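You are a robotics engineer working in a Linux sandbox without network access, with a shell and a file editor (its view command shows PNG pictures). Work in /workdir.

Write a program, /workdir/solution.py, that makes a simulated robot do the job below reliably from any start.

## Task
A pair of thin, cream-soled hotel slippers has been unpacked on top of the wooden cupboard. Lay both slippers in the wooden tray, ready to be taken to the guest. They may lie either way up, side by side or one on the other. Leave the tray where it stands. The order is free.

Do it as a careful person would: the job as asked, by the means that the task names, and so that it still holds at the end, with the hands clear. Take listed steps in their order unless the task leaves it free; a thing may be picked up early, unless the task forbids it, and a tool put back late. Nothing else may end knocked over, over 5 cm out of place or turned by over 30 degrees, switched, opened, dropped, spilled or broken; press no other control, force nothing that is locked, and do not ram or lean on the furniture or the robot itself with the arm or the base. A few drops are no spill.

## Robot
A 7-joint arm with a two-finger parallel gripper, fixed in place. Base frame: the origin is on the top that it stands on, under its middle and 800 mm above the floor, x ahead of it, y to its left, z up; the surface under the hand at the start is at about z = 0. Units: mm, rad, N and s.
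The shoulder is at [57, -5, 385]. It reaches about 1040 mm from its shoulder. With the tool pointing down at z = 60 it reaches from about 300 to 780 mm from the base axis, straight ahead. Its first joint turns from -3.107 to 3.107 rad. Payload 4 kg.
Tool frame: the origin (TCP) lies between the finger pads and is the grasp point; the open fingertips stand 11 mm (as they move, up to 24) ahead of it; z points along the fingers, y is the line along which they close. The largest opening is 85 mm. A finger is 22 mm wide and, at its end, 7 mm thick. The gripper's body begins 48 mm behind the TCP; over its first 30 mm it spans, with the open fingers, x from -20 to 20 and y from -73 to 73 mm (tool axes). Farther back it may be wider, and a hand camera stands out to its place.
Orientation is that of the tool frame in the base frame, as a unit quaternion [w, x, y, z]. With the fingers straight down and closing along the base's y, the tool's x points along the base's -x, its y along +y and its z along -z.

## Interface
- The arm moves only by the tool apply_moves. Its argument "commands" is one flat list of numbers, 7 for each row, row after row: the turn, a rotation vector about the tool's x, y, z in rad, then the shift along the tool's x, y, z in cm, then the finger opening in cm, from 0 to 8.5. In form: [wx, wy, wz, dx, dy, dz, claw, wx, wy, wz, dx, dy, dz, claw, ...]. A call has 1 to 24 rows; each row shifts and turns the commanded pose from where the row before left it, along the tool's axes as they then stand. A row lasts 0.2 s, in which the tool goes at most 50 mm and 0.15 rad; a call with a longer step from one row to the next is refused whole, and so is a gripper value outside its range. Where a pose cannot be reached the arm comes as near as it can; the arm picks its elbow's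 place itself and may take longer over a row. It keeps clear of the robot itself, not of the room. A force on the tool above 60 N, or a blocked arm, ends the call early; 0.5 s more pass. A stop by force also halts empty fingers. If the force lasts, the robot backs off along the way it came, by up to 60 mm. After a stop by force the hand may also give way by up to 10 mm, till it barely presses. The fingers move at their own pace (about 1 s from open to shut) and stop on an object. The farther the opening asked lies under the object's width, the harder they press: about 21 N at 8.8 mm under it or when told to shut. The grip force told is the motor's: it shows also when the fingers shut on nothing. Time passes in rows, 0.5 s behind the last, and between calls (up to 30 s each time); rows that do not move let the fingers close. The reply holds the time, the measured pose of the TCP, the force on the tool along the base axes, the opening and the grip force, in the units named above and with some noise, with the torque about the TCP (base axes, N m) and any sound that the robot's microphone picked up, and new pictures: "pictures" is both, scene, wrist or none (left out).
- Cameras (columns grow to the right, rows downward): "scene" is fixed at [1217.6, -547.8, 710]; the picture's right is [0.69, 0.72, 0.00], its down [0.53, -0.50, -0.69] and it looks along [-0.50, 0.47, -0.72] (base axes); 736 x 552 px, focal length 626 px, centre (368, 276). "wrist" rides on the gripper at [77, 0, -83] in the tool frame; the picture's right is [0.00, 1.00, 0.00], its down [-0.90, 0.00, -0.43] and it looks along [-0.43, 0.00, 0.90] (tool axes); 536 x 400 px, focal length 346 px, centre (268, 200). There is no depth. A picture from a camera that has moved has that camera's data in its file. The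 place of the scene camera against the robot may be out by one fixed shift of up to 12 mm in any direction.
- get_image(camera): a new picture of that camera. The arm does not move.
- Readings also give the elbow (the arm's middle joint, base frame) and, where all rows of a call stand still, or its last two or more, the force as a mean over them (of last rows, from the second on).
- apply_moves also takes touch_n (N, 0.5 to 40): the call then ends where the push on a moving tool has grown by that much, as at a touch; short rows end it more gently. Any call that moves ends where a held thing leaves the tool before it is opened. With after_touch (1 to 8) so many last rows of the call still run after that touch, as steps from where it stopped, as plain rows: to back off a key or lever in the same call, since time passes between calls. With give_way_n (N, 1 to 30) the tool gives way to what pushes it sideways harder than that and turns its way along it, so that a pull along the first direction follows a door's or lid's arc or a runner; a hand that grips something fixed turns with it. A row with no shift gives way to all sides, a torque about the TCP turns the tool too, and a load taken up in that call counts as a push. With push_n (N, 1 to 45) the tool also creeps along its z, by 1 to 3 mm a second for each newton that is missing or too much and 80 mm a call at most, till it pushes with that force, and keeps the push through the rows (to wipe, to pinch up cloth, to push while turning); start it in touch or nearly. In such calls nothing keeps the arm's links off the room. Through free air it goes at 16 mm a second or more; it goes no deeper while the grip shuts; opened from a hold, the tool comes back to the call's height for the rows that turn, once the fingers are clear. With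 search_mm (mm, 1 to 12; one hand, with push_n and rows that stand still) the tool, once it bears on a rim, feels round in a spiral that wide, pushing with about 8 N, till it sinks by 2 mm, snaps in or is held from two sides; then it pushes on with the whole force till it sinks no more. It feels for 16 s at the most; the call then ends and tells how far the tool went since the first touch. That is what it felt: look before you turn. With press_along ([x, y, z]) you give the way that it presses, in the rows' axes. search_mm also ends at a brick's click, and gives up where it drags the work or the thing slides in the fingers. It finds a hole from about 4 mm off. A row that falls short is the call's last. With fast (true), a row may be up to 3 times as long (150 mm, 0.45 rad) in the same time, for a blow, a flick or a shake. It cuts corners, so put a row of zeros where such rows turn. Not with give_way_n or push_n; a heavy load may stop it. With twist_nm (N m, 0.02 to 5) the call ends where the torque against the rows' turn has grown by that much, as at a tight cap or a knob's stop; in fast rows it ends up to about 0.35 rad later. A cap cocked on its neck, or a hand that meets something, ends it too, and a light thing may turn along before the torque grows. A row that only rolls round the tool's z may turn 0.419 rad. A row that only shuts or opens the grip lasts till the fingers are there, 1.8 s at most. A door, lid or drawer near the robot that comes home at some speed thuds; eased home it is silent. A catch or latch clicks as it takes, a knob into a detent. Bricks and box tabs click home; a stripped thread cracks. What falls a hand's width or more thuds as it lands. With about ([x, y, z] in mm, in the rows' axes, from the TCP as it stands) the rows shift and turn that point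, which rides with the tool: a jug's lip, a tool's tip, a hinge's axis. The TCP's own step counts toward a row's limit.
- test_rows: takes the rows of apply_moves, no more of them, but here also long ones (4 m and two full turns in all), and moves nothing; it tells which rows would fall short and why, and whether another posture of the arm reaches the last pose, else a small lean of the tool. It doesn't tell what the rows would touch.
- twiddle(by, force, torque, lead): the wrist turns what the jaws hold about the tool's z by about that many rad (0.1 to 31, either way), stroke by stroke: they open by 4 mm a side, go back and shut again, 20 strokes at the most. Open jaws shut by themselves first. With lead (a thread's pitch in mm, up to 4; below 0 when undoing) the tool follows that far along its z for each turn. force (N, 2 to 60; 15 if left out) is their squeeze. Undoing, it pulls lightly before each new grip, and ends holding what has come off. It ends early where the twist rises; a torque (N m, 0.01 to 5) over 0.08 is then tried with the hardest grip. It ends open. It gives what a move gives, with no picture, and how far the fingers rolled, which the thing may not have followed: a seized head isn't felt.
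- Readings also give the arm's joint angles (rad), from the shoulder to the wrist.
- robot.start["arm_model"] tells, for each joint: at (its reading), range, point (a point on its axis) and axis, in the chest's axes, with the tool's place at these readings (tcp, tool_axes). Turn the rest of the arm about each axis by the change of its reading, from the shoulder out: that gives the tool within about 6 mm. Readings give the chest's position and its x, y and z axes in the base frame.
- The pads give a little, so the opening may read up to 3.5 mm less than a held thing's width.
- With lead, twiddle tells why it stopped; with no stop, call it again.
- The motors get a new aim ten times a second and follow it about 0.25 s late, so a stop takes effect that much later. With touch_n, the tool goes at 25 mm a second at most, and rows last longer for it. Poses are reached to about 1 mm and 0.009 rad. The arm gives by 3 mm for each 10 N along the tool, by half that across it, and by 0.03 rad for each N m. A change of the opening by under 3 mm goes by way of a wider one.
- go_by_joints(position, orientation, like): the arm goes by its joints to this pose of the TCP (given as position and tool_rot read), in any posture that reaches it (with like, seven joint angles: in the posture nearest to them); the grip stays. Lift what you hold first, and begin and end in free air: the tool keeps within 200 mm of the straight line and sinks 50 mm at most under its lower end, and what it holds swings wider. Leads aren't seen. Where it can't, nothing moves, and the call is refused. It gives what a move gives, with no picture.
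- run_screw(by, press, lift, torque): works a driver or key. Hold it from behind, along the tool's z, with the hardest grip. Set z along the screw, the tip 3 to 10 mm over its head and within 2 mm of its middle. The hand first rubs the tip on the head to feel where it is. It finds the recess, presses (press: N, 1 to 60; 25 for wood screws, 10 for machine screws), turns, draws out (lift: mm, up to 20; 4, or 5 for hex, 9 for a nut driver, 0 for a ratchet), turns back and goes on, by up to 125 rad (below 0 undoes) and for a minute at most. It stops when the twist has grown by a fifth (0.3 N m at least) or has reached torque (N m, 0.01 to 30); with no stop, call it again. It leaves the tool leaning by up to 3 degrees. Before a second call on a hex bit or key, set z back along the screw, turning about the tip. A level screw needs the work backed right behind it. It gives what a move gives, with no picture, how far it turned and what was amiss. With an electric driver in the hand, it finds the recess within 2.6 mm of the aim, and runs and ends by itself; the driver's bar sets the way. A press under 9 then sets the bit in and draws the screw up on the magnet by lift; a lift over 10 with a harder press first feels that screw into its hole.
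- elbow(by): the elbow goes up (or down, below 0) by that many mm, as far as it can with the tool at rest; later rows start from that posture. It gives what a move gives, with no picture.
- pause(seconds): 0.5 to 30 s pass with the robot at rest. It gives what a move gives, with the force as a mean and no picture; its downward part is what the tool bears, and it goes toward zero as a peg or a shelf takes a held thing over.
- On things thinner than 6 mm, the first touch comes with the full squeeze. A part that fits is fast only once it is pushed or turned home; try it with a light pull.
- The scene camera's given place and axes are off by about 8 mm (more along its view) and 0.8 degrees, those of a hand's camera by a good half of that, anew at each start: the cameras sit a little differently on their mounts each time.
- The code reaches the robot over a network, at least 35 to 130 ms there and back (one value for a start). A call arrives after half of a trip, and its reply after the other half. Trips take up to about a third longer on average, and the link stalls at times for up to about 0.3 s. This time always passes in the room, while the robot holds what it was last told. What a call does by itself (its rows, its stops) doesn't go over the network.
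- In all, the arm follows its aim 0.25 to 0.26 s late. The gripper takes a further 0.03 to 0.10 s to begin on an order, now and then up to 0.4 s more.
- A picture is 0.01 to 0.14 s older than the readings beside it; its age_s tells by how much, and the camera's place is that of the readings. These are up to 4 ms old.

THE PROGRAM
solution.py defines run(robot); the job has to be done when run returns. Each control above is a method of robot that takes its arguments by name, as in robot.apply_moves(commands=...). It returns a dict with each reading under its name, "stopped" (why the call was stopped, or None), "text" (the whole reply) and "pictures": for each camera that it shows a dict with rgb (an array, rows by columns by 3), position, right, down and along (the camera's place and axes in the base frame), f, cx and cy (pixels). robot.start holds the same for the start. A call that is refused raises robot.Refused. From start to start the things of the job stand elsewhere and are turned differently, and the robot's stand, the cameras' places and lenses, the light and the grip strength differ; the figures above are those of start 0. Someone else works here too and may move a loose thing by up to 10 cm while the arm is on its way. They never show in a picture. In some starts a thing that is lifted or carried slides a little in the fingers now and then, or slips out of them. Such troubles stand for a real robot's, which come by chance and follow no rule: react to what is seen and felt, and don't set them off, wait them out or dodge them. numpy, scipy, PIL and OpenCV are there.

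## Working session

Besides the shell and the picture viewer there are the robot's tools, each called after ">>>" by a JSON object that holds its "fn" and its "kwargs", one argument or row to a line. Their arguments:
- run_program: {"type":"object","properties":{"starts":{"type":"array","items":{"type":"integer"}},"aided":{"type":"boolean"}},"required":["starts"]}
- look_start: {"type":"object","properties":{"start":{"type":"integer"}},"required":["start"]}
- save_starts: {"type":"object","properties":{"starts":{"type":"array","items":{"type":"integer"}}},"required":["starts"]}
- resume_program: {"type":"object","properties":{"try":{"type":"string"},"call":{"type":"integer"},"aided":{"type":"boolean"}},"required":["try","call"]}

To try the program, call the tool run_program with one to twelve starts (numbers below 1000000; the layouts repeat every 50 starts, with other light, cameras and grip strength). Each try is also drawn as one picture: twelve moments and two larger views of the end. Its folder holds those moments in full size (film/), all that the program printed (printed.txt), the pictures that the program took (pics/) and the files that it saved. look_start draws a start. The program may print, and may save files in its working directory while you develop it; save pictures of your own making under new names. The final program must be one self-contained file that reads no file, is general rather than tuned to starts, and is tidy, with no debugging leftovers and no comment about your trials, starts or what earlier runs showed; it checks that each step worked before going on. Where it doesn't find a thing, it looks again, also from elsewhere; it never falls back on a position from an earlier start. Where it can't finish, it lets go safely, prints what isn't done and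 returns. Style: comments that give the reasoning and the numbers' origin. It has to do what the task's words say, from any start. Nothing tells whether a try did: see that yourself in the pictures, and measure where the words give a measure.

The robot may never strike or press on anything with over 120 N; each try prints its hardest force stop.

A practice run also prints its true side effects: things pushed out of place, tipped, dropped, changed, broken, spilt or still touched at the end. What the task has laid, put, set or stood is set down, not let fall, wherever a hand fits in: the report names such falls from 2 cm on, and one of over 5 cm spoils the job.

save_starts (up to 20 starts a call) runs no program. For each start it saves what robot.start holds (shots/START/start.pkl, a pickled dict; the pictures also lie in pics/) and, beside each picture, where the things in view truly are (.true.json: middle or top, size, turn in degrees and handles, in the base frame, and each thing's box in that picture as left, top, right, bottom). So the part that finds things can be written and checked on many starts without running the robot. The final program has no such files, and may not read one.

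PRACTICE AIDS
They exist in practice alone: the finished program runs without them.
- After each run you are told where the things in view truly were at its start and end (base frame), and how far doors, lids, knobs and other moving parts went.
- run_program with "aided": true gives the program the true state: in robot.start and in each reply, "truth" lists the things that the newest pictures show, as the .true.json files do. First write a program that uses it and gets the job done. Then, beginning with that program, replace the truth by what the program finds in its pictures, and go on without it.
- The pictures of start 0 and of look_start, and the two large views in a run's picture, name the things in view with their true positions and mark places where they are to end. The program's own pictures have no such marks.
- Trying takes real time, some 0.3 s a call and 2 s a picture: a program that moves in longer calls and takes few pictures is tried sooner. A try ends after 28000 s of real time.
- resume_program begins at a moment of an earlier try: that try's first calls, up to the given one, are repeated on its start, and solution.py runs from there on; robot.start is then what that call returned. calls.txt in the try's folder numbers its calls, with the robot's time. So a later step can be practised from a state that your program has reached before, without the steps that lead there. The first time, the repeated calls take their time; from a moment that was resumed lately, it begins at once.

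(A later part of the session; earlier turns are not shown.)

```bash
cd /workdir && sed -n 400,800p solution.py
```

```text
    return lie


def find_tray(cupboard, views):
    """The tray's lie, if an eighth of it shows."""
    evidence = cupboard.mapped(views, [tray_evidence(view) for view in views], RIM)
    lie, area = cupboard.search(evidence, CORNERS * TRAY_OUT, np.radians(np.arange(0, 180, 4)))
    return fit_tray(views, lie) if area > TRAY_OUT.prod() / 2 else None


def slipper_evidence(cupboard, view, tray, where):
    """Cream against all else, "outside" the tray, "inside" it or "anywhere"; nothing where the view is blocked."""
    if where == "inside":
        hidden = ~view.covered(tray_body(tray))
    elif where == "outside":
        hidden = view.covered(tray_body(tray), 2) | view.wood | cupboard.wall_pixels(view)
    else:
        hidden = cupboard.wall_pixels(view) & view.pale
    return np.select([view.blind | hidden, view.cream], [0.0, 1.0], -1.0)


def fit_slipper(views, images, starts, steps):
    """The state near one of the starts in which a sole holds the most evidence."""
    scorers = [view.scorer(image) for view, image in zip(views, images)]
    edge = spaced(SOLE, 1.5)

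    def score(states):
        return sum(scorer(sole_at(edge, states)) for scorer in scorers)

    states = np.array([climb(score, start, steps) for start in starts])
    return states[np.argmax(score(states))]


def without(views, images, states):
    """The evidence with these slippers' share taken out: another may lie under or on them."""
    images = [np.array(image) for image in images]
    for state, (view, image) in itertools.product(states, zip(views, images)):
        outline = np.int32(view.project(sole_at(SOLE, state)) * 16)
        cv2.fillPoly(image, [outline], 0, shift=4)
        # A raised slipper shows more of its side, which must not count as another one.
        cv2.polylines(image, [outline], True, 0, 1 + 4 * (state[3] > 25), shift=4)
    return images


def find_flat(cupboard, views, tray, where, perched):
    """The lies of the slippers that lie flat there, each with at least a fifth (5000 mm2) showing."""
    ground, on_top = (FLOOR, 1) if where == "inside" else (0, cupboard.short_of_end(views))
    images = without(views, [slipper_evidence(cupboard, view, tray, where) for view in views], perched)
    found, steps = [], (3, 3, 0.03, 0, 0, 0)
    while len(found) + len(perched) < 2:
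        rest = without(views, images, found)
        lie, area = cupboard.search(cupboard.mapped(views, rest, ground + THICKNESS) * on_top, SOLE,
                                    np.radians(np.arange(0, 360, 6)))
        if area < 5000:
            break
        # Heel and toe differ only by a taper, so both ways round are tried.
        found.append(fit_slipper(views, rest, [state_of(lie + [0, 0, turn], ground) for turn in (0, np.pi)], steps))
    if len(found) == 2:
        for i in (0, 1):
            found[i] = fit_slipper(views, without(views, images, [found[1 - i]]), [found[i]], steps)
    return [state[:3] for state in found]


def rim_crossing(views, tray, otherwise):
    """Points along the longest piece of the tray's rim that shows cream, if it is 30 mm or more."""
    ring = laid(spaced(CORNERS * (TRAY_OUT + TRAY_IN) / 2, 3), tray)
    points = at_height(ring, rim_height(tray, ring))
    # Sheen on the rim looks cream too, but is at most 12 px wide where a slipper is 60.
    disc = cv2.getStructuringElement(cv2.MORPH_ELLIPSE, (17, 17))
    broad = [cv2.morphologyEx(np.uint8(view.cream), cv2.MORPH_OPEN, disc) > 0 for view in views]
    votes = sum(view.sample(np.select([view.blind, cream], [0, 1], -1), points) for view, cream in zip(views, broad))
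    runs = ndimage.uniform_filter1d(np.float32(votes > 0.5), 10, mode="wrap") > 0.95
    if not runs.any():
        return otherwise
    pieces = ndimage.label(runs)[0]
    return ring[pieces == np.argmax(np.bincount(pieces[runs]))]


def fit_perched(cupboard, views, tray, crossing, flat):
    """The state of the slipper that rests on this piece of the rim, beside or on these flat ones."""
    # Part of it may show against the other slipper, so what is not pale at all tells the most.
    images = [slipper_evidence(cupboard, view, tray, "anywhere") * np.where(view.pale, 1, 3) for view in views]
    images = without(views, images, [state_of(lie, FLOOR * (tray_gap(tray, lie) < 0)) for lie in flat])
    scorers, edge = [view.scorer(image) for view, image in zip(views, images)], spaced(SOLE, 4)

    def score(lies):
        outlines = sole_at(edge, at_rest(tray, lies, flat))
        bare = sole_gap(np.zeros(3), turned(crossing - lies[:, None, :2], -lies[:, 2:])).max(-1)
        return sum(scorer(outlines) for scorer in scorers) - 1000 * np.maximum(bare - 3, 0)

    lies = grid(np.arange(-126, 127, 18), np.arange(-45, 46, 15), np.arange(36) * np.pi / 18)
    lies[:, :2] = crossing.mean(0) + turned(lies[:, :2], lies[:, 2])
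    scores, sectors = score(lies), np.arange(len(lies)) % 36 // 6
    # Heel and toe are much alike, so the best start in each of six directions is followed up.
    fits = np.array([climb(score, lies[np.argmax(np.where(sectors == sector, scores, -np.inf))], (6, 6, 0.06))
                     for sector in range(6)])
    return at_rest(tray, fits, flat)[np.argmax(score(fits))]


def find_slippers(cupboard, views, tray, crossing):
    """The slippers as three lists: lies on the cupboard, lies in the tray, and the state of one on the rim."""
    outside, inside, perched = [], [], []
    # The one on the rim may rest on the other too, so each is fitted again with the other known.
    for _ in range(1 if crossing is None else 2):
        if crossing is not None:
            perched = [fit_perched(cupboard, views, tray, crossing, (inside + outside)[:1])]
        outside, inside = (find_flat(cupboard, views, tray, where, perched) for where in ("outside", "inside"))
    return outside, inside, perched


def fit_held(view, grip, toward):
    """The state of a slipper that hangs by its heel from this point. It may have swung down between the pads."""
    slope, behind = grid(np.radians(np.arange(-80, 31, 2)), np.arange(90, 131, 3)).T
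    middles = grip + behind[:, None] * at_height(np.cos(slope)[:, None] * unit(toward), np.sin(slope))
    states = np.c_[middles[:, :2], np.full(len(slope), toward), middles[:, 2], slope, np.zeros(len(slope))]
    # There may be pale things behind it, so what is not pale counts for more.
    score = view.scorer(np.select([view.blind, view.pale], [0, 1], -2))
    return states[np.argmax(score(sole_at(spaced(SOLE, 1.5), states)))]


def tip_ahead(gap):
    """The fingertips swing forward as they shut: 11 mm ahead of the TCP when open, 24 when shut."""
    return np.interp(gap, [0, 40, 75, 85], [24, 21, 14.5, 11])


# ---------------------------------------------------------------- the hand and its reach

OPEN, TIPS = 85.0, 40.0         # openings: round a heel, and with both fingertips on a sole
SQUEEZE = 65.0                  # presses a heel with 20 to 26 N; with less it swings down, with 35 N it buckles
HEEL_HOLD = -101.0              # the fingers' place along a slipper, where it has just become 85 mm wide
WEDGE = 22.0                    # they come down this much nearer the heel's end, where it is narrower
HOVER, CLEAR, CARRY = 100.0, 135.0, 180.0   # heights: over the tray, over the stand, and with a toe hanging 70 mm down
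# Leaning toward the heel brings a heel close to the base within reach, and still holds well.
HOLDS = list(itertools.product(np.radians([0, -8, -15, -22, -28]), (0.0, np.pi)))
# Where on a sole the fingertips may press, from its middle toward the toe and to the left.
SPOTS = np.array([(0, 0), (40, 0), (-40, 0), (85, 0), (-85, 0), (40, 34), (40, -34)])
STROKE = 22.0                   # how far one pull takes a slipper that the tray stands on


def rotation(pose):
    """The tool's axes for a pose, or for each in an array of poses."""
    flat = pose.reshape(-1, 6)
    lean = Rotation.from_rotvec(flat[:, [5, 4, 3]] * [1, -1, 0]).as_matrix()
    turn = Rotation.from_rotvec(flat[:, 3:4] * [0, 0, 1]).as_matrix()
    return (lean @ turn * [1, -1, -1]).reshape(pose.shape[:-1] + (3, 3))


def pose_of(position, axes, near):
    """The pose with these tool axes, its heading taken round to within half a turn of `near`."""
    sideways = length(axes[:2, 2])
    lean = axes[:2, 2] / max(sideways, 1e-9) * np.arctan2(sideways, -axes[2, 2])
    upright = Rotation.from_rotvec([-lean[1], lean[0], 0]).apply(axes[:, 0])
    return np.r_[position, near + wrap(heading(upright) - near), lean]


def bearing(points):
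    return heading(points[..., :2] - SHOULDER[:2])


def to_wrist(pose):
    return pose[..., :3] - WRIST_BACK * rotation(pose)[..., 2] - SHOULDER


def stretch(pose):
    """From the shoulder to the wrist; the elbow's range allows 244 to 735 mm."""
    return length(to_wrist(pose))


def elbow_spot(pose):
    """Where the elbow is, seen from above, if it stays on top. Close to the base it stands out beyond the wrist."""
    wrist = to_wrist(pose)
    span = length(wrist)
    bend = np.arccos(np.clip((UPPER_ARM ** 2 + span ** 2 - FOREARM ** 2) / (2 * UPPER_ARM * span), -1, 1))
    return SHOULDER[:2] + UPPER_ARM * np.cos(bend + np.arcsin(wrist[..., 2] / span))[..., None] * unit(heading(wrist))


def in_reach(pose):
    return np.abs(stretch(pose) - 484) < 231


def leaned_into_reach(poses):
    """The poses with as little lean toward or away from the base added as brings them within reach."""
    poses = np.array(poses, float)
    for _ in range(30):
        distance = stretch(poses)
        step = 1.0 * (distance > 712) - (distance < 256)
        if not step.any():
            break
        poses[..., 4:] += np.radians(1.5) * step[..., None] * unit(bearing(poses))
    return poses


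def raised(pose, z):
    return np.r_[pose[:2], max(pose[2], z), pose[3:]]


def moved(pose, shift=(0, 0), up=0.0):
    return pose + np.r_[shift, up, 0, 0, 0]


def shifted(pose, shift):
    return pose + np.r_[shift, 0, 0, 0]


def on_tips(spot, turn, lean, gap, z):
    """The pose with the middle of the fingertips over a spot and their lowest corner at height z."""
    pose = np.concatenate([at_height(spot, 0), np.asarray(turn)[..., None], lean], -1)
    axes = rotation(pose)
    pose[..., :3] -= tip_ahead(gap) * axes[..., 2]
    pose[..., 2] += z + np.abs(axes[..., 2, :2]) @ [10, gap / 2 + 5]
    return pose


def hand_points(gap):
    """Points on the fingers, body, wrist and cameras in the tool frame, from the data and from pictures."""
    tip, knuckle = tip_ahead(gap), 52 + gap / 4
    parts = [grid((-x, 0, x), (-outer, -inner, inner, outer), (z,)) for z, x, inner, outer in
             np.linspace((tip, 11, gap / 2, gap / 2 + 7), (-30, 15, gap / 2, knuckle - 8), 5)]
    parts.append(grid((-20, 0, 20), np.linspace(-knuckle, knuckle, 9), (-48, -78)))
    parts += [at_height(46 * unit(np.arange(8) * np.pi / 4), z) for z in (-85, -150, -230, -310)]
    parts.append(grid((55, 70, 85, 100), (-18, 18), (-66, -102)))
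    parts.append(grid((82,), (-46, 0, 46), (-115, -160)))
    parts.append(grid((-58,), (-25, 0, 25), (-70, -115)))
    return np.vstack(parts)


HANDS = {gap: hand_points(gap) for gap in (OPEN, TIPS)}


def hand_at(pose, gap):
    return pose[..., None, :3] + HANDS[gap] @ np.swapaxes(rotation(pose), -1, -2)


def wall_room(cupboard, pose, points):
    """The hand's and the elbow's distance from the room's wall, less margins: the elbow is 90 mm thick and may stray."""
    return np.minimum(cupboard.wall_gap(points).min(-1) - 5, cupboard.wall_gap(elbow_spot(pose)) - 70)


def off_the_wall(cupboard, poses):
    """The poses within reach, and shifted as far as it takes to pass the room's wall."""
    poses = leaned_into_reach(poses)
    lack = np.maximum(8 - wall_room(cupboard, poses, hand_at(poses, OPEN)), 0)
    poses[..., :2] -= lack[..., None] * cupboard.wall_side * cupboard.across
    return leaned_into_reach(poses)


def finger_spots(pose, gap):
    """The corners of both fingertips."""
    corners = grid((-11, 11), (-gap / 2 - 7, -gap / 2, gap / 2, gap / 2 + 7), (tip_ahead(gap),))
    return pose[..., None, :3] + corners @ np.swapaxes(rotation(pose), -1, -2)


# ---------------------------------------------------------------- planning

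class Layout:
    """Where things are, and what the hand can do among them."""

    def __init__(self, cupboard, tray, outside, inside, perched):
        self.cupboard, self.tray = cupboard, tray
        self.outside, self.inside, self.perched = outside, inside, perched
        self.tray_lift = THICKNESS if any(self.under_tray(lie) > 0 for lie in outside) else 0.0
        self.known_places = {}

    def under_tray(self, lie):
        """How deep a slipper reaches under the tray; below zero, its distance from the tray."""
        corners = sole_gap(lie, laid(CORNERS * TRAY_OUT, self.tray)).min()
        return -min(tray_gap(self.tray, laid(OUTLINE, lie)).min(), corners)

    def others(self, lie):
        return [other for other in self.outside + self.perched if other is not lie]

    def tray_room(self, points):
        over = points[..., 2] - rim_height(self.tray, points) - self.tray_lift
        return np.maximum(rim_gap(self.tray, points), over).min(-1)

    def fixed_room(self, pose, points):
        """The least distance from the stand and the room's wall, less a margin."""
        foot = np.maximum(length(points[..., :2]) - FOOT_RADIUS, points[..., 2] - 45)
        column = length(points[..., :2] - SHOULDER[:2]) - COLUMN_RADIUS - 20
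        stand = np.minimum.reduce([foot - 8, column, plate_gap(points) - 12]).min(-1)
        return np.minimum(stand, wall_room(self.cupboard, pose, points))

    def room(self, pose, gap):
        points = hand_at(pose, gap)
        return np.minimum(self.tray_room(points), self.fixed_room(pose, points))

    def sunk(self, pose, lie):
        """How deep the open fingertips would stand in whatever lies under this slipper."""
        tips = finger_spots(pose, OPEN)
        flat = [other for other in self.outside + self.inside if other is not lie]
        return max((ground_height(self.tray, tips, flat) - tips[:, 2]).max(), 0)

    def wound(self, pose):
        """The pose's heading taken round the way that the last joint can go.

        Near that joint's limit the arm helps with its elbow, which swings to the side against
        the turn. So the hand turns far only the way that takes the elbow off the room's wall.
        """
        side, pose = self.cupboard.wall_side, pose.copy()
        pose[..., 3] = bearing(pose) + side * (wrap(side * (pose[..., 3] - bearing(pose)) - 0.65) + 0.65)
        return pose

    @staticmethod
    def twist_cost(pose):
        return 25 * np.maximum(np.abs(pose[..., 3] - bearing(pose)) - 2.0, 0)

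    def hold_pose(self, lie, hold, z=0.0):
        """The hand round a slipper's heel. A hold is (lean toward the toe, camera's side from the toe)."""
        forward = unit(lie[..., 2])
        lean = np.asarray(hold[0])[..., None] * forward
        return self.wound(on_tips(lie[..., :2] + HEEL_HOLD * forward, lie[..., 2] + hold[1], lean, OPEN, z))

    def place(self, hold, start=None):
        """The best (cost, lie, pose) in which to lay down a slipper held so, or None."""
        if hold not in self.known_places:
            self.known_places[hold] = self.places(hold)
        cost, lies, poses = self.known_places[hold]
        if not len(cost):
            return None
        if start is not None:
            cost = cost + 5 * np.abs(poses[:, 3] - start[3]) + 0.02 * length(lies[:, :2] - start[:2])
        best = np.argmin(cost)
        return cost[best], lies[best], poses[best]

    def places(self, hold):
        lies = np.c_[laid(IN_TRAY[:, :2], self.tray), IN_TRAY[:, 2] + self.tray[2]]
        level = self.hold_pose(lies, hold, FLOOR)
        lean = leaned_into_reach(level)[:, 4:]
        poses = on_tips(lies[:, :2] + HEEL_HOLD * unit(lies[:, 2]), level[:, 3], lean, OPEN, FLOOR)
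        # Leaning for reach tips the slipper, and what is tipped up falls when let go:
        # 25 degrees leave its middle some 25 mm over the floor. It may not be tipped toe down.
        tipped = lean - level[:, 4:]
        toe_up = np.degrees((tipped * unit(lies[:, 2])).sum(-1))
        tipped = np.degrees(length(tipped))
        keep = (tipped < 28) & (toe_up > -4) & (stretch(poses) < 718)
        lies, poses, tipped, margin = lies[keep], poses[keep], tipped[keep], IN_TRAY[keep, 3]
        if not len(lies):
            return [], lies, poses
        # Where the knuckles would meet the rim, the hand stops a little higher.
        higher = np.clip(7 - self.room(poses, OPEN), 0, 8)
        poses[:, 2] += higher
        room = self.room(poses, OPEN)
        cost = (tipped + 2.5 * np.maximum(tipped - 12, 0) + 1.5 * np.maximum(32 - margin, 0)
                + np.maximum(20 - room, 0) + 2 * higher + self.twist_cost(poses))
        # A slipper that sticks between the open fingers is stripped off with its heel against an end wall,
        # so places count for more from which the hand can back 10 mm past that point.
        forward = unit(lies[:, 2])
        along = np.cos(lies[:, 2] - self.tray[2])
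        heel = seen_from(self.tray, lies[:, :2] - HALF_LENGTH * forward)[:, 0]
        backed = poses.copy()
        backed[:, :2] -= ((TRAY_IN[0] + heel * np.sign(along)) / np.abs(along) + 10)[:, None] * forward
        cost += 12 * ((np.abs(along) < 0.96) | ~in_reach(backed) | (self.room(backed, OPEN) < 2))
        for other in self.inside:
            cost = cost + 25 * (sole_gap(other, laid(OUTLINE * 0.8, lies)) < 0).mean(-1)
        return cost[room > 6], lies[room > 6], poses[room > 6]

    def picks(self, lie, others, spare=0.0):
        """The ways to take up a flat slipper and lay it in the tray, as (cost, hold, pose), best first."""
        outline = laid(OUTLINE, lie)
        heel = outline[OUTLINE[:, 0] < -60]
        lanes = laid(grid(np.linspace(HEEL_HOLD - WEDGE - 11, HEEL_HOLD + 11, 4), (-50, 0, 50)), lie)
        if (self.under_tray(lie) > 6 or plate_gap(heel).min() < 4 + spare
                or self.cupboard.edge_gap(lie[:2] + HEEL_HOLD * unit(lie[2])) < spare - 15
                or any(sole_gap(other, lanes).min() < 3 + spare for other in others)):
            return []
        poses = self.hold_pose(np.tile(lie, (len(HOLDS), 1)), np.array(HOLDS).T)
        ways = np.stack([poses] + [moved(poses, -WEDGE * unit(lie[2]), up) for up in (0, 40, 88)], 1)
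        usable = (np.abs(stretch(ways) - 484) < 230 - spare).all(-1)
        usable[usable] = self.room(ways[usable], OPEN).min(-1) > 3 + spare
        return self.priced(itertools.compress(zip(HOLDS, poses), usable))

    def perched_picks(self, state):
        """The same for a slipper on the rim: the hand is tilted with it, and reaches past its underside if it can."""
        forward, left, normal = sole_axes(state)
        underside = sole_at(np.array([[HEEL_HOLD, 0]]), state)[0] - THICKNESS * normal
        found = []
        for lean, side in HOLDS:
            y, z = -np.cos(side) * left, np.sin(lean) * forward - np.cos(lean) * normal
            for depth in (8, 5, 2, -1, -3):
                tcp = underside - depth * normal - tip_ahead(OPEN) * z
                pose = self.wound(pose_of(tcp, np.c_[np.cross(y, z), y, z], 0))
                entry = shifted(pose, -WEDGE * forward)
                ways = np.array([pose] + [shifted(entry, up * normal) for up in (0, 40, 88)])
                if (self.sunk(pose, state) < 1 and self.sunk(entry, state) < 8
                        and in_reach(ways).all() and self.room(ways, OPEN).min() > 1):
                    found.append(((lean, side), pose))
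                    break
        return self.priced(found)

    def priced(self, grasps):
        found = []
        for hold, pose in grasps:
            place = self.place(hold, pose)
            if place:
                found.append((place[0] + self.twist_cost(pose) - 0.6 * np.degrees(hold[0]), hold, pose))
        return sorted(found, key=first)

    def pressing(self, spots, turns, z):
        """Poses with both fingertips on a sole, leaning about the line between them as reach and wall call for."""
        leans = np.radians([0, 5, -5, 10, -10, 15, -15, 20, -20, 25, -25, 30, -30])
        tried = on_tips(np.repeat(spots[:, None], len(leans), 1), np.repeat(turns[:, None], len(leans), 1),
```

```bash
cd /workdir && sed -n 800,1180p solution.py
```

```text
        tried = on_tips(np.repeat(spots[:, None], len(leans), 1), np.repeat(turns[:, None], len(leans), 1),
                        leans[:, None] * unit(turns)[:, None], TIPS, z)
        usable = in_reach(tried) & in_reach(tried + [0, 0, 50, 0, 0, 0])
        usable &= self.cupboard.wall_gap(elbow_spot(tried)) > 76
        usable &= self.cupboard.wall_gap(SHOULDER + to_wrist(tried)) > 80
        return tried[np.arange(len(spots)), np.argmax(usable, 1)]

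    def slipper_room(self, lies):
        """How far slippers that lie so are from the stand's foot and the wall, and from tipping off the edge."""
        outlines = laid(OUTLINE, lies)
        return np.minimum.reduce([length(outlines).min(-1) - FOOT_RADIUS, self.cupboard.wall_gap(outlines).min(-1) + 5,
                                  self.cupboard.edge_gap(lies) - 45, self.cupboard.edge_gap(outlines).min(-1) + 75])

    def slide_poses(self, states, others, spots=SPOTS, turns=np.arange(4) * np.pi / 2):
        """The best (cost, poses) for two fingertips that take a slipper through these states, or None."""
        found = []
        for spot, turn in itertools.product(spots, turns):
            # Near the sole's edge there is room for both tips only one behind the other.
            if spot[1] and abs(np.cos(turn)) > 0.5:
                continue
            way = sole_at(spot[None], states)[:, 0]
            poses = self.pressing(way[:, :2], states[:, 2] + turn, way[:, 2:])
            middle = poses[len(poses) // 2]
            poses[:, 3] += self.wound(middle)[3] - middle[3]
            tips = finger_spots(poses, TIPS)
            if (not in_reach(poses).all() or np.abs(self.wound(poses)[:, 3] - poses[:, 3]).max() > 1
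                    or np.abs(np.diff(poses[:, 4:], axis=0)).max() > 0.3 or self.cupboard.edge_gap(tips).min() < 5
                    or any(sole_gap(other, tips[0]).min() < 0 for other in others)
                    or self.room(np.vstack([poses, raised(poses[0], 70), raised(poses[-1], 70)]), TIPS).min() < 5):
                continue
            cost = np.abs(spot) @ [0.1, 0.3] + 60 * length(poses[:, 4:]).max() + self.twist_cost(poses).max()
            found.append((cost, poses))
        return min(found, key=first, default=None)

    def paths(self, lie):
        """Straight slides from this lie, with or without a turn, and what each costs."""
        changes = np.vstack([grid(np.arange(-150, 211, 30), np.arange(-150, 151, 30), np.arange(-180, 181, 15)),
                             grid(np.arange(-45, 46, 15), np.arange(-45, 46, 15), np.arange(-22.5, 23, 7.5))])
        changes[:, 2] *= np.pi / 180
        changes[:, :2] = turned(changes[:, :2], self.cupboard.angle)
        cost = 15 + 0.1 * length(changes[:, :2]) + 12 * np.abs(changes[:, 2])
        return lie[:3] + changes[:, None] * np.linspace(0, 1, 11)[:, None], cost

    def slides(self, lie, spare, limit=np.inf):
        """Slides that leave a slipper ready to be picked up, as (cost with the pick, poses), best first."""
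        others = self.others(lie)
        paths, cost = self.paths(lie)
        outlines = laid(OUTLINE, paths)
        # On the way it may come no nearer to anything than it is, unless there is room to spare.
        room = np.minimum(self.slipper_room(paths), tray_gap(self.tray, outlines).min(-1))
        keep = (room.min(-1) > min(room[0, 0] - 1, 8)) & (room[:, -1] > 8)
        cost += 0.3 * np.maximum(30 - room[:, -1], 0)
        for other in others:
            cost += 3 * np.maximum(-sole_gap(other, outlines[:, 1:]).min(-1), 0).mean(-1)
        least = min((place[0] for place in map(self.place, HOLDS) if place), default=np.inf)
        found = []
        for index in np.flatnonzero(keep)[np.argsort(cost[keep])][:400]:
            if cost[index] + least >= limit:
                break
            picks = self.picks(paths[index, -1], others, spare)
            if picks and cost[index] + picks[0][0] < limit:
                way = self.slide_poses(np.array([state_of(on) for on in paths[index]]), others)
                if way and cost[index] + picks[0][0] + way[0] < limit:
                    found.insert(0, (cost[index] + picks[0][0] + way[0], way[1]))
                    limit = found[0][0] - 5
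        return found

    def perched_slides(self, state):
        """Slides that take a slipper down off the rim, to the side where its low end is, best first."""
        paths, cost = self.paths(state)
        ends = paths[:, -1]
        room = np.minimum(rim_gap(self.tray, laid(OUTLINE, ends)).min(-1), self.slipper_room(ends))
        cost += np.maximum(25 - room, 0)
        # The fingertips press on the low half, if they can side by side along a level line.
        spots = SPOTS[SPOTS @ state[4:] < 5]
        turns = np.array([0, np.pi]) + np.pi / 2 * (abs(state[5]) > 2 * abs(state[4]))
        found = []
        for index in np.flatnonzero(room > 6)[np.argsort(cost[room > 6])][:300]:
            states = at_rest(self.tray, paths[index], self.outside + self.inside)
            # Where the model rises a little, it would push the other slipper; where it rises much, a wall.
            rise = np.maximum(np.diff(states[:, 3]), 0).sum()
            way = rise < 7 and (self.slide_poses(states, [], spots, turns)
                                or self.slide_poses(states, [], spots, turns + np.pi / 2))
            if way:
                found.append((cost[index] + 8 * rise + way[0], way[1]))
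                if len(found) > 20:
                    break
        return sorted(found, key=first)

    def pulls(self, lie):
        """Ways to inch a slipper out from under the tray, as (cost, stop, strokes), best first.

        The fingertips press beside the tray's wall and pull; the tray comes along. They lift and
        go back to `stop`, which puts the tray back, while the slipper stays. Each stroke is a
        pair of poses; it may also swing the free end round the held one, past the stand's foot.
        """
        body = laid(np.vstack([OUTLINE * scale for scale in (1, 0.6, 0.2)]), lie)
        depth = tray_gap(self.tray, body)
        pinch = body[depth <= max(depth.min(), 0)].mean(0)
        found = []
        for direction, aside in itertools.product(self.tray[2] + np.radians(np.arange(0, 360, 15)), range(-48, 49, 8)):
            out = unit(direction)
            if out @ (lie[:2] - pinch) < 0.3 * length(lie[:2] - pinch):
                continue
            spots = pinch + aside * unit(direction + np.pi / 2) + np.arange(160, -10, -1.0)[:, None] * out
            spots = spots[np.abs(tray_gap(self.tray, spots) - 20) < 25]
            if not len(spots):
                continue
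            poses = self.wound(self.pressing(spots, np.full(len(spots), direction + np.pi), THICKNESS + 6))
            stop = poses[np.argmax(self.tray_room(hand_at(poses, TIPS)) < 0)]
            spot = finger_spots(stop, TIPS).mean(0)[:2]
            # A push that meets the wall askew would slide along it.
            square = (tray_gap(self.tray, spot + out) - tray_gap(self.tray, spot))
            if square < 0.8 or sole_gap(lie, finger_spots(stop, TIPS)).max() > 4:
                continue
            for swing in np.radians([0, 4, -4, 8, -8, 12, -12]):
                option = self.strokes(lie, pinch, spot + 3 * out, stop[3], swing)
                if option:
                    found.append((option[0] + 0.4 * abs(aside) + 60 * (1 - square), stop, option[1]))
        return sorted(found, key=first)

    def strokes(self, lie, pinch, spot, turn, swing):
        others, pull = self.others(lie), -STROKE * unit(turn)
        end = pinch + pull + turned(spot - pinch, swing)
        poses = self.pressing(np.array([spot, end]), np.array([turn, turn + swing]), THICKNESS)
        spots = finger_spots(poses, TIPS)
        if (not in_reach(poses).all() or self.fixed_room(poses, hand_at(poses, TIPS)).min() < 0
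                or self.cupboard.edge_gap(spots).min() < 0
                or any(sole_gap(other, spots[0]).min() < 0 for other in others)):
            return None
        cost, usable = self.twist_cost(poses[0]), 0
        for count in range(10):
            if sole_gap(lie, spots[0]).max() <= 4 and usable == count:
                usable += 1
            lie = np.r_[pinch + pull + turned(lie[:2] - pinch, swing), lie[2] + swing]
            cost += 8 + 20 * abs(swing) + 1.5 * max(8 - self.slipper_room(lie), 0) + 6 * (usable <= count)
            cost += sum(0.5 * max(-sole_gap(other, laid(OUTLINE, lie)).min(), 0) for other in others)
            if self.under_tray(lie) < -12:
                return (cost, [poses] * min(usable, 3)) if usable else None
        return None


def lies_in_tray():
    """Lies in the tray's own frame that fit between its walls, each with its margin."""
    lies = grid(np.arange(-120, 121, 12), np.arange(-60, 61, 10), np.radians(np.arange(0, 360, 7.5)))
    margin = -box_gap(laid(OUTLINE, lies), TRAY_IN).max(-1)
    return np.c_[lies, margin][margin > 11]


IN_TRAY = lies_in_tray()


# ---------------------------------------------------------------- moving

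class Setback(Exception):
    """A step did not go as planned; the job goes on from a fresh look."""


class OutOfReach(Setback):
    """A step was given up before anything moved."""


class Stuck(Exception):
    """Going on would do more harm than stopping."""


class Linkage:
    """Foretells the arm's posture: it follows the tool with the least motion of its joints."""

    def __init__(self, start):
        self.model = {key: np.array(value) for key, value in start["arm_model"].items()}
        self.chest = np.transpose(start["chest axes"]), np.array(start["chest position"])

    def chain(self, joints):
        """A point on each joint's axis, those axes, the TCP and the tool's axes."""
        model, (turn, shift), points, axes = self.model, self.chest, [], []
        for point, axis, angle in zip(model["point"], model["axis"], joints - model["at"]):
            points.append(turn @ point + shift)
            axes.append(turn @ axis)
            turn = turn @ cv2.Rodrigues(angle * axis)[0]
            shift = points[-1] - turn @ point
        return np.array(points), np.array(axes), turn @ model["tcp"] + shift, turn @ model["tool_axes"].T

    def reach(self, joints, pose):
        """The joints at a pose close by, the elbow's place, and the motion that leaves the tool still."""
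        goal = rotation(pose)
        for _ in range(3):
            points, axes, tcp, tool = self.chain(joints)
            # A rad of the tool's turn is weighed like 300 mm, the length of the hand.
            rates = np.c_[np.cross(axes, tcp - points) / 300, axes]
            error = np.r_[(pose[:3] - tcp) / 300, cv2.Rodrigues(goal @ tool.T)[0].ravel()]
            joints = joints + rates @ np.linalg.solve(rates.T @ rates + 4e-4 * np.eye(6), error)
        return joints, points[3], np.linalg.svd(rates)[0][:, 6]

    def slack(self, joints):
        """How far the joints that roll are from their limits."""
        return (self.model["range"][::2, 1] - np.abs(joints[::2])).min()

    def postures(self, joints, pose, way):
        """The postures, a quarter rad apart, through which the elbow swings one way round with the tool at rest."""
        swing = way * self.reach(joints, pose)[2]
        for _ in range(12):
            joints, elbow, onward = self.reach(joints + swing / 4, pose)
            swing = onward * np.sign(onward @ swing)
            # No joint that turns may meet its limit, and the elbow stays as high as the shoulder, far over everything.
            if np.delete(self.model["range"][:, 1] - np.abs(joints), 3).min() < 0.1 or elbow[2] < SHOULDER[2]:
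                return
            yield joints

    def risk(self, joints, steps, cupboard):
        """How ill this posture suits these steps, in mm that the elbow comes too near the room's wall.

        It touches at 50 mm and is foretold to within 30, but only while no joint nears its limit.
        """
        worst = 0
        for step in steps:
            joints, elbow, _ = self.reach(joints, step)
            worst = max(worst, max(110 - cupboard.wall_gap(elbow), 0) + 60 * max(0.4 - self.slack(joints), 0)
                        + 30 * max(abs(joints[2]) - 0.8, 0))
        return worst


class Arm:
    """Moves the hand through poses and checks that it gets there."""

    def __init__(self, robot):
        self.robot, self.reply, self.opening = robot, robot.start, OPEN
        self.linkage = Linkage(robot.start)
        # The last joint tells which way round the hand is wound.
        self.aim = self.measured(bearing(np.array(self.reply["position"])) + self.reply["joint angles"][6])

    def measured(self, near):
        return pose_of(self.reply["position"], tool_axes(self.reply), near)

    def take_stock(self):
        """In free air: count on from where the hand is, so that the next move makes up for what it is off."""
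        self.aim = self.measured(self.aim[3])

    def steps(self, poses, stride, turn):
        """The poses after each row on the way through these; a pose given twice is a row at rest."""
        result, here = [], self.aim
        for pose in poses:
            change = pose - here
            count = int(max(length(change[:3]) / stride, length(change[3:]) / turn)) + 1
            result += list(np.linspace(here, pose, count + 1)[1:])
            here = pose
        return result

    def rows(self, steps):
        poses = np.array([self.aim, *steps])
        axes = Rotation.from_matrix(rotation(poses))
        back = axes[:-1].inv()
        return np.c_[(back * axes[1:]).as_rotvec(), back.apply(np.diff(poses[:, :3], axis=0)) / 10,
                     np.full(len(steps), self.opening / 10)].ravel().tolist()

    def can(self, poses):
        """Whether the robot finds that it can follow these poses without meeting itself or a limit."""
        steps = self.steps(poses, 400, 0.9)
        return len(steps) > 24 or not self.robot.test_rows(commands=self.rows(steps)).get("would fall short")

    def go(self, *poses, stride=46.0, turn=0.14, holding=False, **options):
        """Returns whether a touch ended the move early; any other early end is a Setback."""
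        steps = self.steps(poses, stride, turn)
        while steps:
            now, steps = steps[:24], steps[24:]
            self.reply = self.robot.apply_moves(commands=self.rows(now), **options)
            before, self.aim = self.aim, now[-1]
            stopped = self.reply["stopped"] or ""
            if stopped or "out of reach" in self.reply["text"]:
                self.aim = self.measured((before[3] + now[-1][3]) / 2)
                if "as much as was asked" in stopped:
                    return True
                if "left the tool" not in stopped or holding:
                    raise Setback(stopped or "a pose was out of reach")
                # Fingertips that leave a sole count as losing it. Nothing is amiss: go on from the nearest row.
                nearest = np.argmin([length((step - self.aim) * [1, 1, 1, 100, 100, 100]) for step in now])
                steps = self.steps([now[min(nearest + 1, len(now) - 1)]], stride, turn) + now[nearest + 2:] + steps
        if holding and not self.holds():
            raise Setback("the slipper slipped out")
        return False

    def grip(self, opening):
        self.opening = opening
        self.reply = self.robot.apply_moves(commands=self.rows([self.aim]))

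    def holds(self):
        """Empty fingers reach the opening asked for, and then press with nothing."""
        return self.opening + 2 < self.reply["finger_gap"] and self.reply["grip_force"] > 6

    def take_postures(self, postures):
        """Through these postures with the tool staying where it is, as far as the robot finds a way."""
        with contextlib.suppress(self.robot.Refused):
            for posture in postures:
                self.reply = self.robot.go_by_joints(position=self.reply["position"], orientation=self.reply["tool_rot"],
                                                     like=list(map(float, posture)))
                self.take_stock()

    def ready_shoulder(self, toward):
        """A shoulder that is turned round and bent backward works at its limits. It turns over with the arm upright."""
        if np.cos(self.reply["joint angles"][0] - bearing(self.aim)) < 0:
            upright = np.r_[SHOULDER[:2] + 350 * unit(toward), 490, toward, 0, 0]
            self.go(upright, upright)
            self.take_postures([(toward, 0.1, 0, 1.5, 0, 1.55, 0)])

    def ready_elbow(self, poses, cupboard):
        """In free air: swing the elbow to where it will pass the room's wall on the way through these poses."""
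        joints, steps = np.array(self.reply["joint angles"]), self.steps(poses, 46, 0.14)
        least, best = self.linkage.risk(joints, steps, cupboard) - 10, []
        for way in (1, -1):
            swing = []
            for posture in self.linkage.postures(joints, self.aim, way):
                swing = swing + [posture]
                if 2 * len(swing) >= least:
                    break
                risk = self.linkage.risk(posture, steps, cupboard) + 2 * len(swing)
                if risk < least:
                    least, best = risk, swing
        # The tool strays on the way between two postures, but by under 10 mm in hops this short.
        self.take_postures(best[::-2][::-1])


def view_pose(spot, height):
    """The pose that shows a spot from this height, a little above the picture's middle, clear of the fingers."""
    turn = bearing(spot)
    for lean in np.radians(np.arange(0, 50, 2.5)):
        pose = np.r_[spot + unit(turn) * height * np.tan(np.radians(20.5) - lean), height, turn, lean * unit(turn)]
        pose[:3] -= rotation(pose) @ [77, 0, -83]
        if stretch(pose) < 680:
            break
    return pose


# ---------------------------------------------------------------- the job

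class Job:
    def __init__(self, robot):
        self.robot, self.arm = robot, Arm(robot)
        self.shift, self.white = np.zeros(3), None
        self.cupboard = self.tray = None
        self.afar = None            # the tray's lie as the fixed camera last saw it
        self.in_tray = 0
        self.failed, self.just_slid = [], False
        self.felt_high = None       # where the fingertips last met a sole well above its seen height

    # ---- getting about

    def open_space(self, pose, margin=135.0):
        """A pose nearby where the hand can turn right round: clear of the stand, the column and the wall."""
        pose = raised(pose, CLEAR)
        pose[:2] += unit(bearing(pose)) * max(300 - length(pose[:2] - SHOULDER[:2]), 0)
        pose[:2] -= self.cupboard.across * self.cupboard.wall_side * max(margin - self.cupboard.wall_gap(pose), 0)
        return leaned_into_reach(pose)

    def route(self, target, margin=135.0):
        here = self.arm.aim
        way = [leaned_into_reach(raised(here, HOVER))]
        if length(target[:2] - here[:2]) > 60 or abs(target[3] - here[3]) > 0.4:
            way += [self.open_space(here, margin), self.open_space(target, margin)]
        return way + [target]

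    def sweep(self, *poses, then=(), stride=46.0, turn=0.14, **options):
        """A long move through free air, in parts, since the elbow drifts aside as the hand twists."""
        way = np.array([self.arm.aim, *self.arm.steps(poses, stride, turn)])
        twist = np.cumsum(np.abs(np.diff(way[:, 3] - bearing(way))))
        parts = np.split(way[1:], np.flatnonzero(np.diff(twist // 1.5)) + 1)
        for part in parts:
            self.arm.ready_elbow([*part, *(then if part is parts[-1] else ())], self.cupboard)
            if self.arm.go(*part, stride=stride, turn=turn, **options):
                return True
        return False

    def travel(self, target, then=(), margin=135.0):
        """Go there over everything, but only if the poses that are to follow can be reached too."""
        if not self.arm.can(self.route(target, margin) + list(then)):
            raise OutOfReach("the arm can't get there")
        self.sweep(*self.route(target, margin), target, then=then)
        self.arm.ready_elbow(then, self.cupboard)
        self.arm.take_stock()

    # ---- looking
```

```bash
cd /workdir && sed -n 1180,1555p solution.py
```

```text
    def picture(self, camera):
        reply = self.robot.get_image(camera=camera)
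        return {**self.arm.reply, **reply}

    def look(self):
        return View(self.picture("wrist"), "wrist", self.shift, self.white)

    def look_at(self, spot, height, margin=135.0):
        self.sweep(*self.route(view_pose(spot, height), margin))
        self.arm.go(view_pose(spot, height), view_pose(spot, height))
        self.arm.take_stock()
        return self.picture("wrist")

    def view_of(self, spot, height):
        return View(self.look_at(spot, height), "wrist", self.shift, self.white)

    def get_bearings(self):
        """Find the cupboard and the tray: roughly with the fixed camera, then from above with the hand's."""
        start = self.robot.start
        scene = View(start, "scene")
        self.cupboard = Cupboard([scene], heading(scene.eye - scene.axes[2] * scene.eye[2] / scene.axes[2, 2]))
        self.tray = self.afar = find_tray(self.cupboard, [scene])
        # That camera places the wall only to some 40 mm, so the first moves keep well off it.
        self.arm.ready_shoulder(self.cupboard.angle - 0.5 * self.cupboard.wall_side)
        far = self.cupboard.along * 750 if self.tray is None else self.tray[:2]
        spots = [(self.cupboard.along * 355, 435), (far, 520)]
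        replies = [self.look_at(spot, height, margin=190) for spot, height in spots]
        self.shift = camera_shift([View(reply, "wrist") for reply in replies])
        self.white = View(replies[0], "wrist", self.shift).white
        views = [View(reply, "wrist", self.shift, self.white) for reply in replies]
        self.cupboard = Cupboard(views, self.cupboard.angle)
        return views

    def overview(self):
        self.afar = self.tray_from_afar()
        spots = [(self.cupboard.spot(355), 435), (self.tray[:2], 520)]
        spots.sort(key=lambda spot: length(spot[0] - self.arm.aim[:2]))
        return [self.view_of(*spot) for spot in spots]

    def survey(self, views):
        """The layout in these pictures; where something is missing, more are taken along the cupboard."""
        felt, self.felt_high = self.felt_high, None
        for distance in (600, 850, 1050, 420, None):
            tray = find_tray(self.cupboard, views)
            if tray is not None:
                # A slipper that only just leans on the rim looks like a flat one, but feels different.
                self.tray, crossing = tray, rim_crossing(views, tray, otherwise=felt)
                if crossing is not None:
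                    views = [self.view_of(crossing.mean(0), 400)] + views
                    crossing = rim_crossing(views, tray, otherwise=felt)
                outside, inside, perched = find_slippers(self.cupboard, views, tray, crossing)
                # One slipper may hide the other in the tray.
                astray = len(outside + perched)
                self.in_tray = min(max(len(inside), self.in_tray if inside else 0), 2 - astray)
                if astray + self.in_tray == 2 or distance is None:
                    return Layout(self.cupboard, tray, outside, inside, perched)
            if distance:
                views = views + [self.view_of(self.cupboard.spot(distance), 470)]
        return None

    def look_closely(self, layout, lie, height=0):
        """The slipper's state in a picture from just over it; a Setback if it no longer lies as surveyed."""
        if self.tray_change() is not None:
            raise Setback("the tray has been moved")
        view = self.look()
        image = slipper_evidence(self.cupboard, view, layout.tray, "anywhere" if len(lie) == 6 else "outside")
        others = [state_of(other) for other in layout.others(lie)] + [state_of(other, FLOOR) for other in layout.inside]
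        state = fit_slipper([view], without([view], [image], others), [state_of(lie)], (2, 2, 0, height, 0, 0))
        sole = view.sample(image, sole_at(np.vstack([OUTLINE * 0.85, OUTLINE * 0.4]), state))
        if length(state[:2] - lie[:2]) > 30 or sole.sum() < max(0.7 * np.abs(sole).sum(), 3):
            raise Setback("the slipper is not where it was")
        return view, state

    def tray_from_afar(self):
        return find_tray(self.cupboard, [View(self.picture("scene"), "scene")])

    def tray_change(self):
        """How the tray has moved since the fixed camera last saw it, or None. It tells a change to some 3 mm."""
        before, self.afar = self.afar, self.tray_from_afar()
        if before is None or self.afar is None:
            return None
        change = np.r_[self.afar[:2] - before[:2], wrap(2 * (self.afar[2] - before[2])) / 2]
        return change if length(change * [1, 1, 200]) > 10 else None

    # ---- picking up and laying down

    def pick_and_lay(self, layout, lie, hold, grasp):
        lie, grasp = self.pick(layout, lie, grasp)
        trail = [grasp]
        try:
            there = self.lift(lie, hold, trail)
            for _ in range(3):
                place = layout.place(hold, self.arm.aim)
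                if place is None:
                    raise Setback("there is no way into the tray")
                _, goal, pose = place
                self.carry(hold, there, goal, pose, trail)
                there, change = goal, self.tray_change()
                if change is None:
                    break
                self.tray = layout.tray + change
                layout = Layout(self.cupboard, self.tray, [], [other + change for other in layout.inside], [])
        except Setback:
            if self.arm.holds():
                # Heel first, a hanging toe trails harmlessly over everything.
                self.sweep(*trail[:0:-1], stride=22, turn=0.1, holding=True)
                self.set_down(layout, lie, grasp, run=30)
            raise
        self.arm.go(leaned_into_reach(raised(pose, HOVER + 20)), stride=15, holding=True)
        self.set_down(layout, goal, pose, run=130)
        self.in_tray += 1

    def pick(self, layout, lie, pose):
        """Returns the slipper's lie as it was found from close by, and the pose in which it is held."""
        arm, surveyed = self.arm, state_of(lie)
        forward, _, normal = sole_axes(surveyed)
        entry = shifted(pose, -WEDGE * forward)
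        self.travel(shifted(entry, 88 * normal), then=[entry, pose, leaned_into_reach(raised(pose, HOVER))])
        _, state = self.look_closely(layout, lie, height=2)
        # A flat slipper is held from the top itself, unless its heel stands up past the middle of the pads.
        rise = state[3] - surveyed[3]
        pose = moved(pose, state[:2] - lie[:2], rise if len(lie) == 6 else max(rise - 20, 0))
        entry = shifted(pose, -WEDGE * forward)
        if len(lie) == 6:
            entry, pose = (moved(on, up=min(layout.sunk(on, lie), 10)) for on in (entry, pose))
        arm.go(shifted(entry, 88 * normal))
        # The pads of a tilted hand reach up to 8 mm deeper.
        over = shifted(entry, (22 if len(lie) == 6 else 14) * normal)
        if arm.go(shifted(over, 2 * normal), touch_n=6):
            raise Setback("the hand met something over the heel")
        arm.take_stock()
        arm.go(over, over)
        for _ in range(2):
            # The arm may stop 4 mm short, and a hold that shallow lets the toe swing down: so feel for the top.
            arm.go(shifted(entry, -6 * normal), stride=2.6, touch_n=4)
            if (arm.reply["position"] - entry[:3]) @ normal < (6 if len(lie) == 6 else 2):
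                break
            # A slipper that lies right side up shows only its insole, and its heel reaches 8 mm farther than that.
            entry = shifted(entry, -10 * forward)
            arm.go(over)
            if arm.go(shifted(over, -10 * forward), touch_n=3):
                raise Setback("the hand met something behind the heel")
        else:
            raise Setback("a finger came down on the slipper")
        # Sliding up the heel's taper centres the slipper between the fingers.
        arm.go(shifted(pose, normal), shifted(pose, -normal), stride=5)
        arm.grip(SQUEEZE)
        if not arm.holds():
            raise Setback("the fingers did not catch the heel")
        return state[:3], pose

    def toe_height(self, lie):
        """How high the held slipper's toe hangs, as the hand's camera sees it."""
        view = self.look()
        state = fit_held(view, view.tcp + 8 * view.tool[:, 2], lie[2])
        height = state[3] + HALF_LENGTH * np.sin(state[4])
        return height

    def carrying(self, lies, hold, turns):
        """Poses that carry a slipper over these lies, tipped up by the 12 degrees that its toe sags."""
        forward = unit(lies[..., 2])
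        poses = on_tips(lies[..., :2] + HEEL_HOLD * forward, turns, (hold[0] + np.radians(12)) * forward, OPEN, 0)
        poses[..., 2] = CARRY
        return off_the_wall(self.cupboard, poses)

    def lift(self, lie, hold, trail):
        """Up to carrying height; a toe under the stand's plate is drawn out before it leaves the top."""
        arm, grasp = self.arm, trail[0]
        arm.go(moved(grasp, up=22), stride=6, holding=True)
        away = unit(heading(lie[:2] - np.clip(lie[:2], PLATE_LOW[:2], PLATE_HIGH[:2])))
        away *= max(20 - plate_gap(laid(OUTLINE[OUTLINE[:, 0] > 0], lie)).min(), 0)
        lie = lie + np.r_[away, 0]
        low = raised(arm.aim, HOVER - 20)
        way = [*leaned_into_reach([low, moved(low, away)]), self.carrying(lie, hold, grasp[3])]
        arm.go(*way[:2], stride=15, turn=0.06, holding=True)
        self.sweep(way[2], stride=15, turn=0.06, holding=True)
        trail += way
        # It has to clear the tray's handles, and sags by some 25 mm more than its visible part tells.
        if self.toe_height(lie) < HANDLE + 40:
            raise Setback("the slipper has swung down between the fingers")
        return lie

    def turning_lie(self, turn):
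        """Over the top's middle, with the heel and so the hand kept 430 mm from the base and off the room's wall."""
        top, forward = self.cupboard, unit(turn)
        wallward = top.wall_side * top.across
        middle = top.spot(430 - HEEL_HOLD * max(forward @ top.along, 0))
        return np.r_[middle + 50 * min(forward @ wallward, 0) * wallward, turn]

    def carry(self, hold, lie, goal, pose, trail):
        """The slipper turns about its own middle, over the middle of the top, so a slip leaves it up here."""
        arm = self.arm
        turn = pose[3] - arm.aim[3]
        way = [lie, np.r_[goal[:2], lie[2] + turn]]
        if abs(turn) > 0.5:
            way[1:1] = [self.turning_lie(lie[2] + share * turn) for share in (0.1, 0.3, 0.5, 0.7, 0.9)]
        lies = np.vstack([np.linspace(a, b, int(max(length(b[:2] - a[:2]) / 30, abs(b[2] - a[2]) / 0.13)) + 2)[1:]
                          for a, b in zip(way, way[1:])])
        poses = self.carrying(lies, hold, arm.aim[3] + lies[:, 2] - lie[2])
        # The tray slides at 3 N, so near it a toe that sinks on the way must stop the hand at less.
        near = np.logical_or.accumulate(tray_gap(self.tray, laid(OUTLINE[OUTLINE[:, 0] > 0], lies)).min(-1) < 30)
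        try:
            self.sweep(*poses[~near], stride=25, turn=0.1, holding=True)
            if self.sweep(*poses[near], then=[pose], touch_n=2.5, holding=True):
                raise Setback("the slipper brushed against something")
        finally:
            trail += list(poses[:np.argmin(length((poses - arm.aim) * [1, 1, 1, 100, 0, 0]))])
        arm.take_stock()

    def set_down(self, layout, lie, pose, run):
        """Lower the heel till it is borne, open, and make sure that the slipper stays behind.

        If it does not, it is drawn heel first by up to `run` mm, till the tray's wall strips it off.
        """
        arm = self.arm
        # The shut fingertips stand 4 mm farther out than the open ones that the pose is for.
        touched = arm.go(moved(pose, up=6), stride=5, touch_n=3, holding=True)
        if touched and arm.reply["position"][2] > pose[2] + 30:
            # The toe has landed and has to slide on a little.
            touched = arm.go(moved(pose, up=6), stride=5, touch_n=5, holding=True)
        if touched:
            arm.go(moved(arm.aim, up=2))
        low = arm.aim
        for distance in (14, run, run, run):
            arm.grip(OPEN)
            # Backing toward the heel's narrow end frees a slipper that is wedged between the open fingers.
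            backs = np.linspace(low, moved(low, -distance * unit(lie[2]), 2), distance // 2 + 1)
            free = (layout.room(backs, OPEN) > 2) & (stretch(backs) < 730)
            back = backs[np.logical_and.accumulate(free[1:]).sum()]
            arm.go(back, moved(back, up=28), stride=7)
            arm.grip(SQUEEZE)
            if not arm.holds():
                return arm.grip(OPEN)
            arm.go(back, low, stride=5, touch_n=3)
        arm.grip(OPEN)
        raise Stuck("a slipper sticks between the open fingers, and would fall if the hand left")

    # ---- sliding

    def press(self, pose, force):
        """Down onto the sole, then on by what the arm gives under that force (2.3 N a mm).

        Returns the height, against the planned pose, at which the fingertips touch.
        """
        arm = self.arm
        if not arm.go(moved(pose, up=14), touch_n=4):
            arm.take_stock()
            arm.go(moved(pose, up=-9), stride=2, touch_n=4)
        level = arm.reply["position"][2] - pose[2]
        if level >= 14:
            self.felt_high = finger_spots(pose, TIPS).mean(0)[None, :2]
        if not -8.5 < level < 14:
            raise Setback("the fingertips did not find the sole")
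        arm.go(moved(pose, up=level - force / 2.3))
        return level

    def slide(self, layout, lie, poses):
        arm = self.arm
        self.travel(leaned_into_reach(moved(poses[0], up=80)), then=poses[::2])
        self.look_closely(layout, lie)
        arm.grip(TIPS)
        level = self.press(poses[0], 9)
        arm.go(*[moved(pose, up=level - 9 / 2.3) for pose in poses], stride=9, turn=0.07)
        arm.go(moved(poses[-1], up=level + 30), stride=8)

    def pull(self, layout, lie, stop, strokes):
        arm = self.arm
        out = -unit(stop[3])
        # From here the camera looks straight down the tray's wall, whatever height that is lifted to.
        self.travel(leaned_into_reach(raised(moved(stop, 40 * out), HOVER + 30)), then=[raised(stop, HOVER), *strokes[0]])
        view, _ = self.look_closely(layout, lie)
        tray = fit_tray([view], layout.tray, layout.tray_lift, (2, 2, 0))
        change = tray[:2] - layout.tray[:2]
        if length(change) > 18:
            raise Setback("the tray is not where it was")
        arm.grip(TIPS)
        arm.go(leaned_into_reach(raised(moved(strokes[0][0], change + 5 * out), HOVER + 10)))
        level = None
        for start, end in strokes:
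            start, end = moved(start, change), moved(end, change)
            if level is None:
                level = self.press(moved(start, 3 * out), 0)
            # At 16 N the fingers' hold on the sole is well over the pinch; the arm gives 8 mm sideways.
            arm.go(moved(start, out, level), moved(start, out, level - 7), moved(end, 8 * out, level - 7), stride=6)
            arm.go(moved(end, 4 * out, level + 7), stride=5)
            arm.go(moved(start, -4 * out, level + 7), moved(start, -4 * out, level + 7), stride=5)
            arm.go(moved(start, 2 * out, level + 7))
        arm.go(moved(arm.aim, 6 * out))

    # ---- deciding

    def options(self, layout):
        """What can be done next, as (step, slipper, details, the pose that tells it from others), most direct first."""
        def slides(lies, spare, limit=np.inf):
            found = [(cost, lie, poses) for lie in lies for cost, poses in layout.slides(lie, spare, limit)]
            return [(self.slide, lie, (poses,), poses[-1]) for _, lie, poses in sorted(found, key=first)]

        for state in layout.perched:
            ways = [[(self.pick_and_lay, state, (hold, pose), pose) for _, hold, pose in layout.perched_picks(state)],
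                    [(self.slide, state, (poses,), poses[0]) for _, poses in layout.perched_slides(state)]]
            # One that is rolled by over 20 degrees leaves the lower finger no room to get a hold.
            yield from itertools.chain(*(ways if abs(state[5]) < np.radians(20) else ways[::-1]))
        # The pictures leave 6 mm of doubt about whether the tray stands on a slipper.
        free = [lie for lie in layout.outside if layout.under_tray(lie) < -6]
        caught = [lie for lie in layout.outside if layout.under_tray(lie) >= -6]
        picks = sorted(((cost, lie, hold, pose) for lie in layout.outside
                        for cost, hold, pose in layout.picks(lie, layout.others(lie))), key=first)
        if picks and not self.just_slid:
            yield from slides([lie for lie in free if lie is picks[0][1]], 8, picks[0][0] - 15)
        for _, lie, hold, pose in picks:
            yield self.pick_and_lay, lie, (hold, pose), pose
        yield from slides(free, 8)
        pulls = [(*option, lie) for lie in caught for option in layout.pulls(lie)]
        for _, stop, strokes, lie in sorted(pulls, key=first)[:12]:
            yield self.pull, lie, (stop, strokes), stop
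        yield from slides(free, 2)
        yield from slides([lie for lie in caught if layout.under_tray(lie) < 3], 2)

    def advance(self, layout):
        """Do the first step that the arm can reach and that has not failed twice; False if there is none."""
        for step, lie, details, pose in self.options(layout):
            if sum(length((pose - old) * [1, 1, 1, 100, 200, 200]) < 20 for old in self.failed) >= 2:
                continue
            self.just_slid = step == self.slide
            try:
                step(layout, lie, *details)
            except OutOfReach:
                continue
            except Setback as setback:
                print(f"Trying again: {setback}.")
                self.failed.append(pose)
            return True
        return False

    def withdraw(self):
        arm = self.arm
        if arm.opening == SQUEEZE:
            if arm.holds():
                arm.go(np.r_[arm.aim[:2], 15, arm.aim[3:]], stride=5, touch_n=3)
            arm.grip(OPEN)
        arm.go(leaned_into_reach(raised(arm.aim, HOVER + 10)), stride=25)
        arm.take_stock()
        if arm.opening != OPEN:
            arm.grip(OPEN)

    def run(self):
        layout, mishaps = None, 0
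        for _ in range(24):
            try:
                self.withdraw()
                layout = None
                layout = self.survey(self.get_bearings() if self.white is None or self.tray is None else self.overview())
                if layout is None or not layout.outside + layout.perched or not self.advance(layout):
                    break
            except Stuck as stuck:
                return print(f"Not done: {stuck}.")
            except (Setback, self.robot.Refused) as setback:
                print(f"Setback: {setback}")
                mishaps += 1
                if mishaps > 5:
                    break
        with contextlib.suppress(Setback, self.robot.Refused):
            self.withdraw()
        if layout is None:
            print("Not done: the tray was not found, so the slippers may not be in it.")
        elif layout.outside + layout.perched:
            print(f"Not done: {len(layout.outside + layout.perched)} slipper(s) not yet in the tray.")
        elif self.in_tray < 2:
            print(f"Not done: {2 - self.in_tray} slipper(s) not found.")
        else:
            print("Both slippers lie in the tray.")


def run(robot):
    Job(robot).run()
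```

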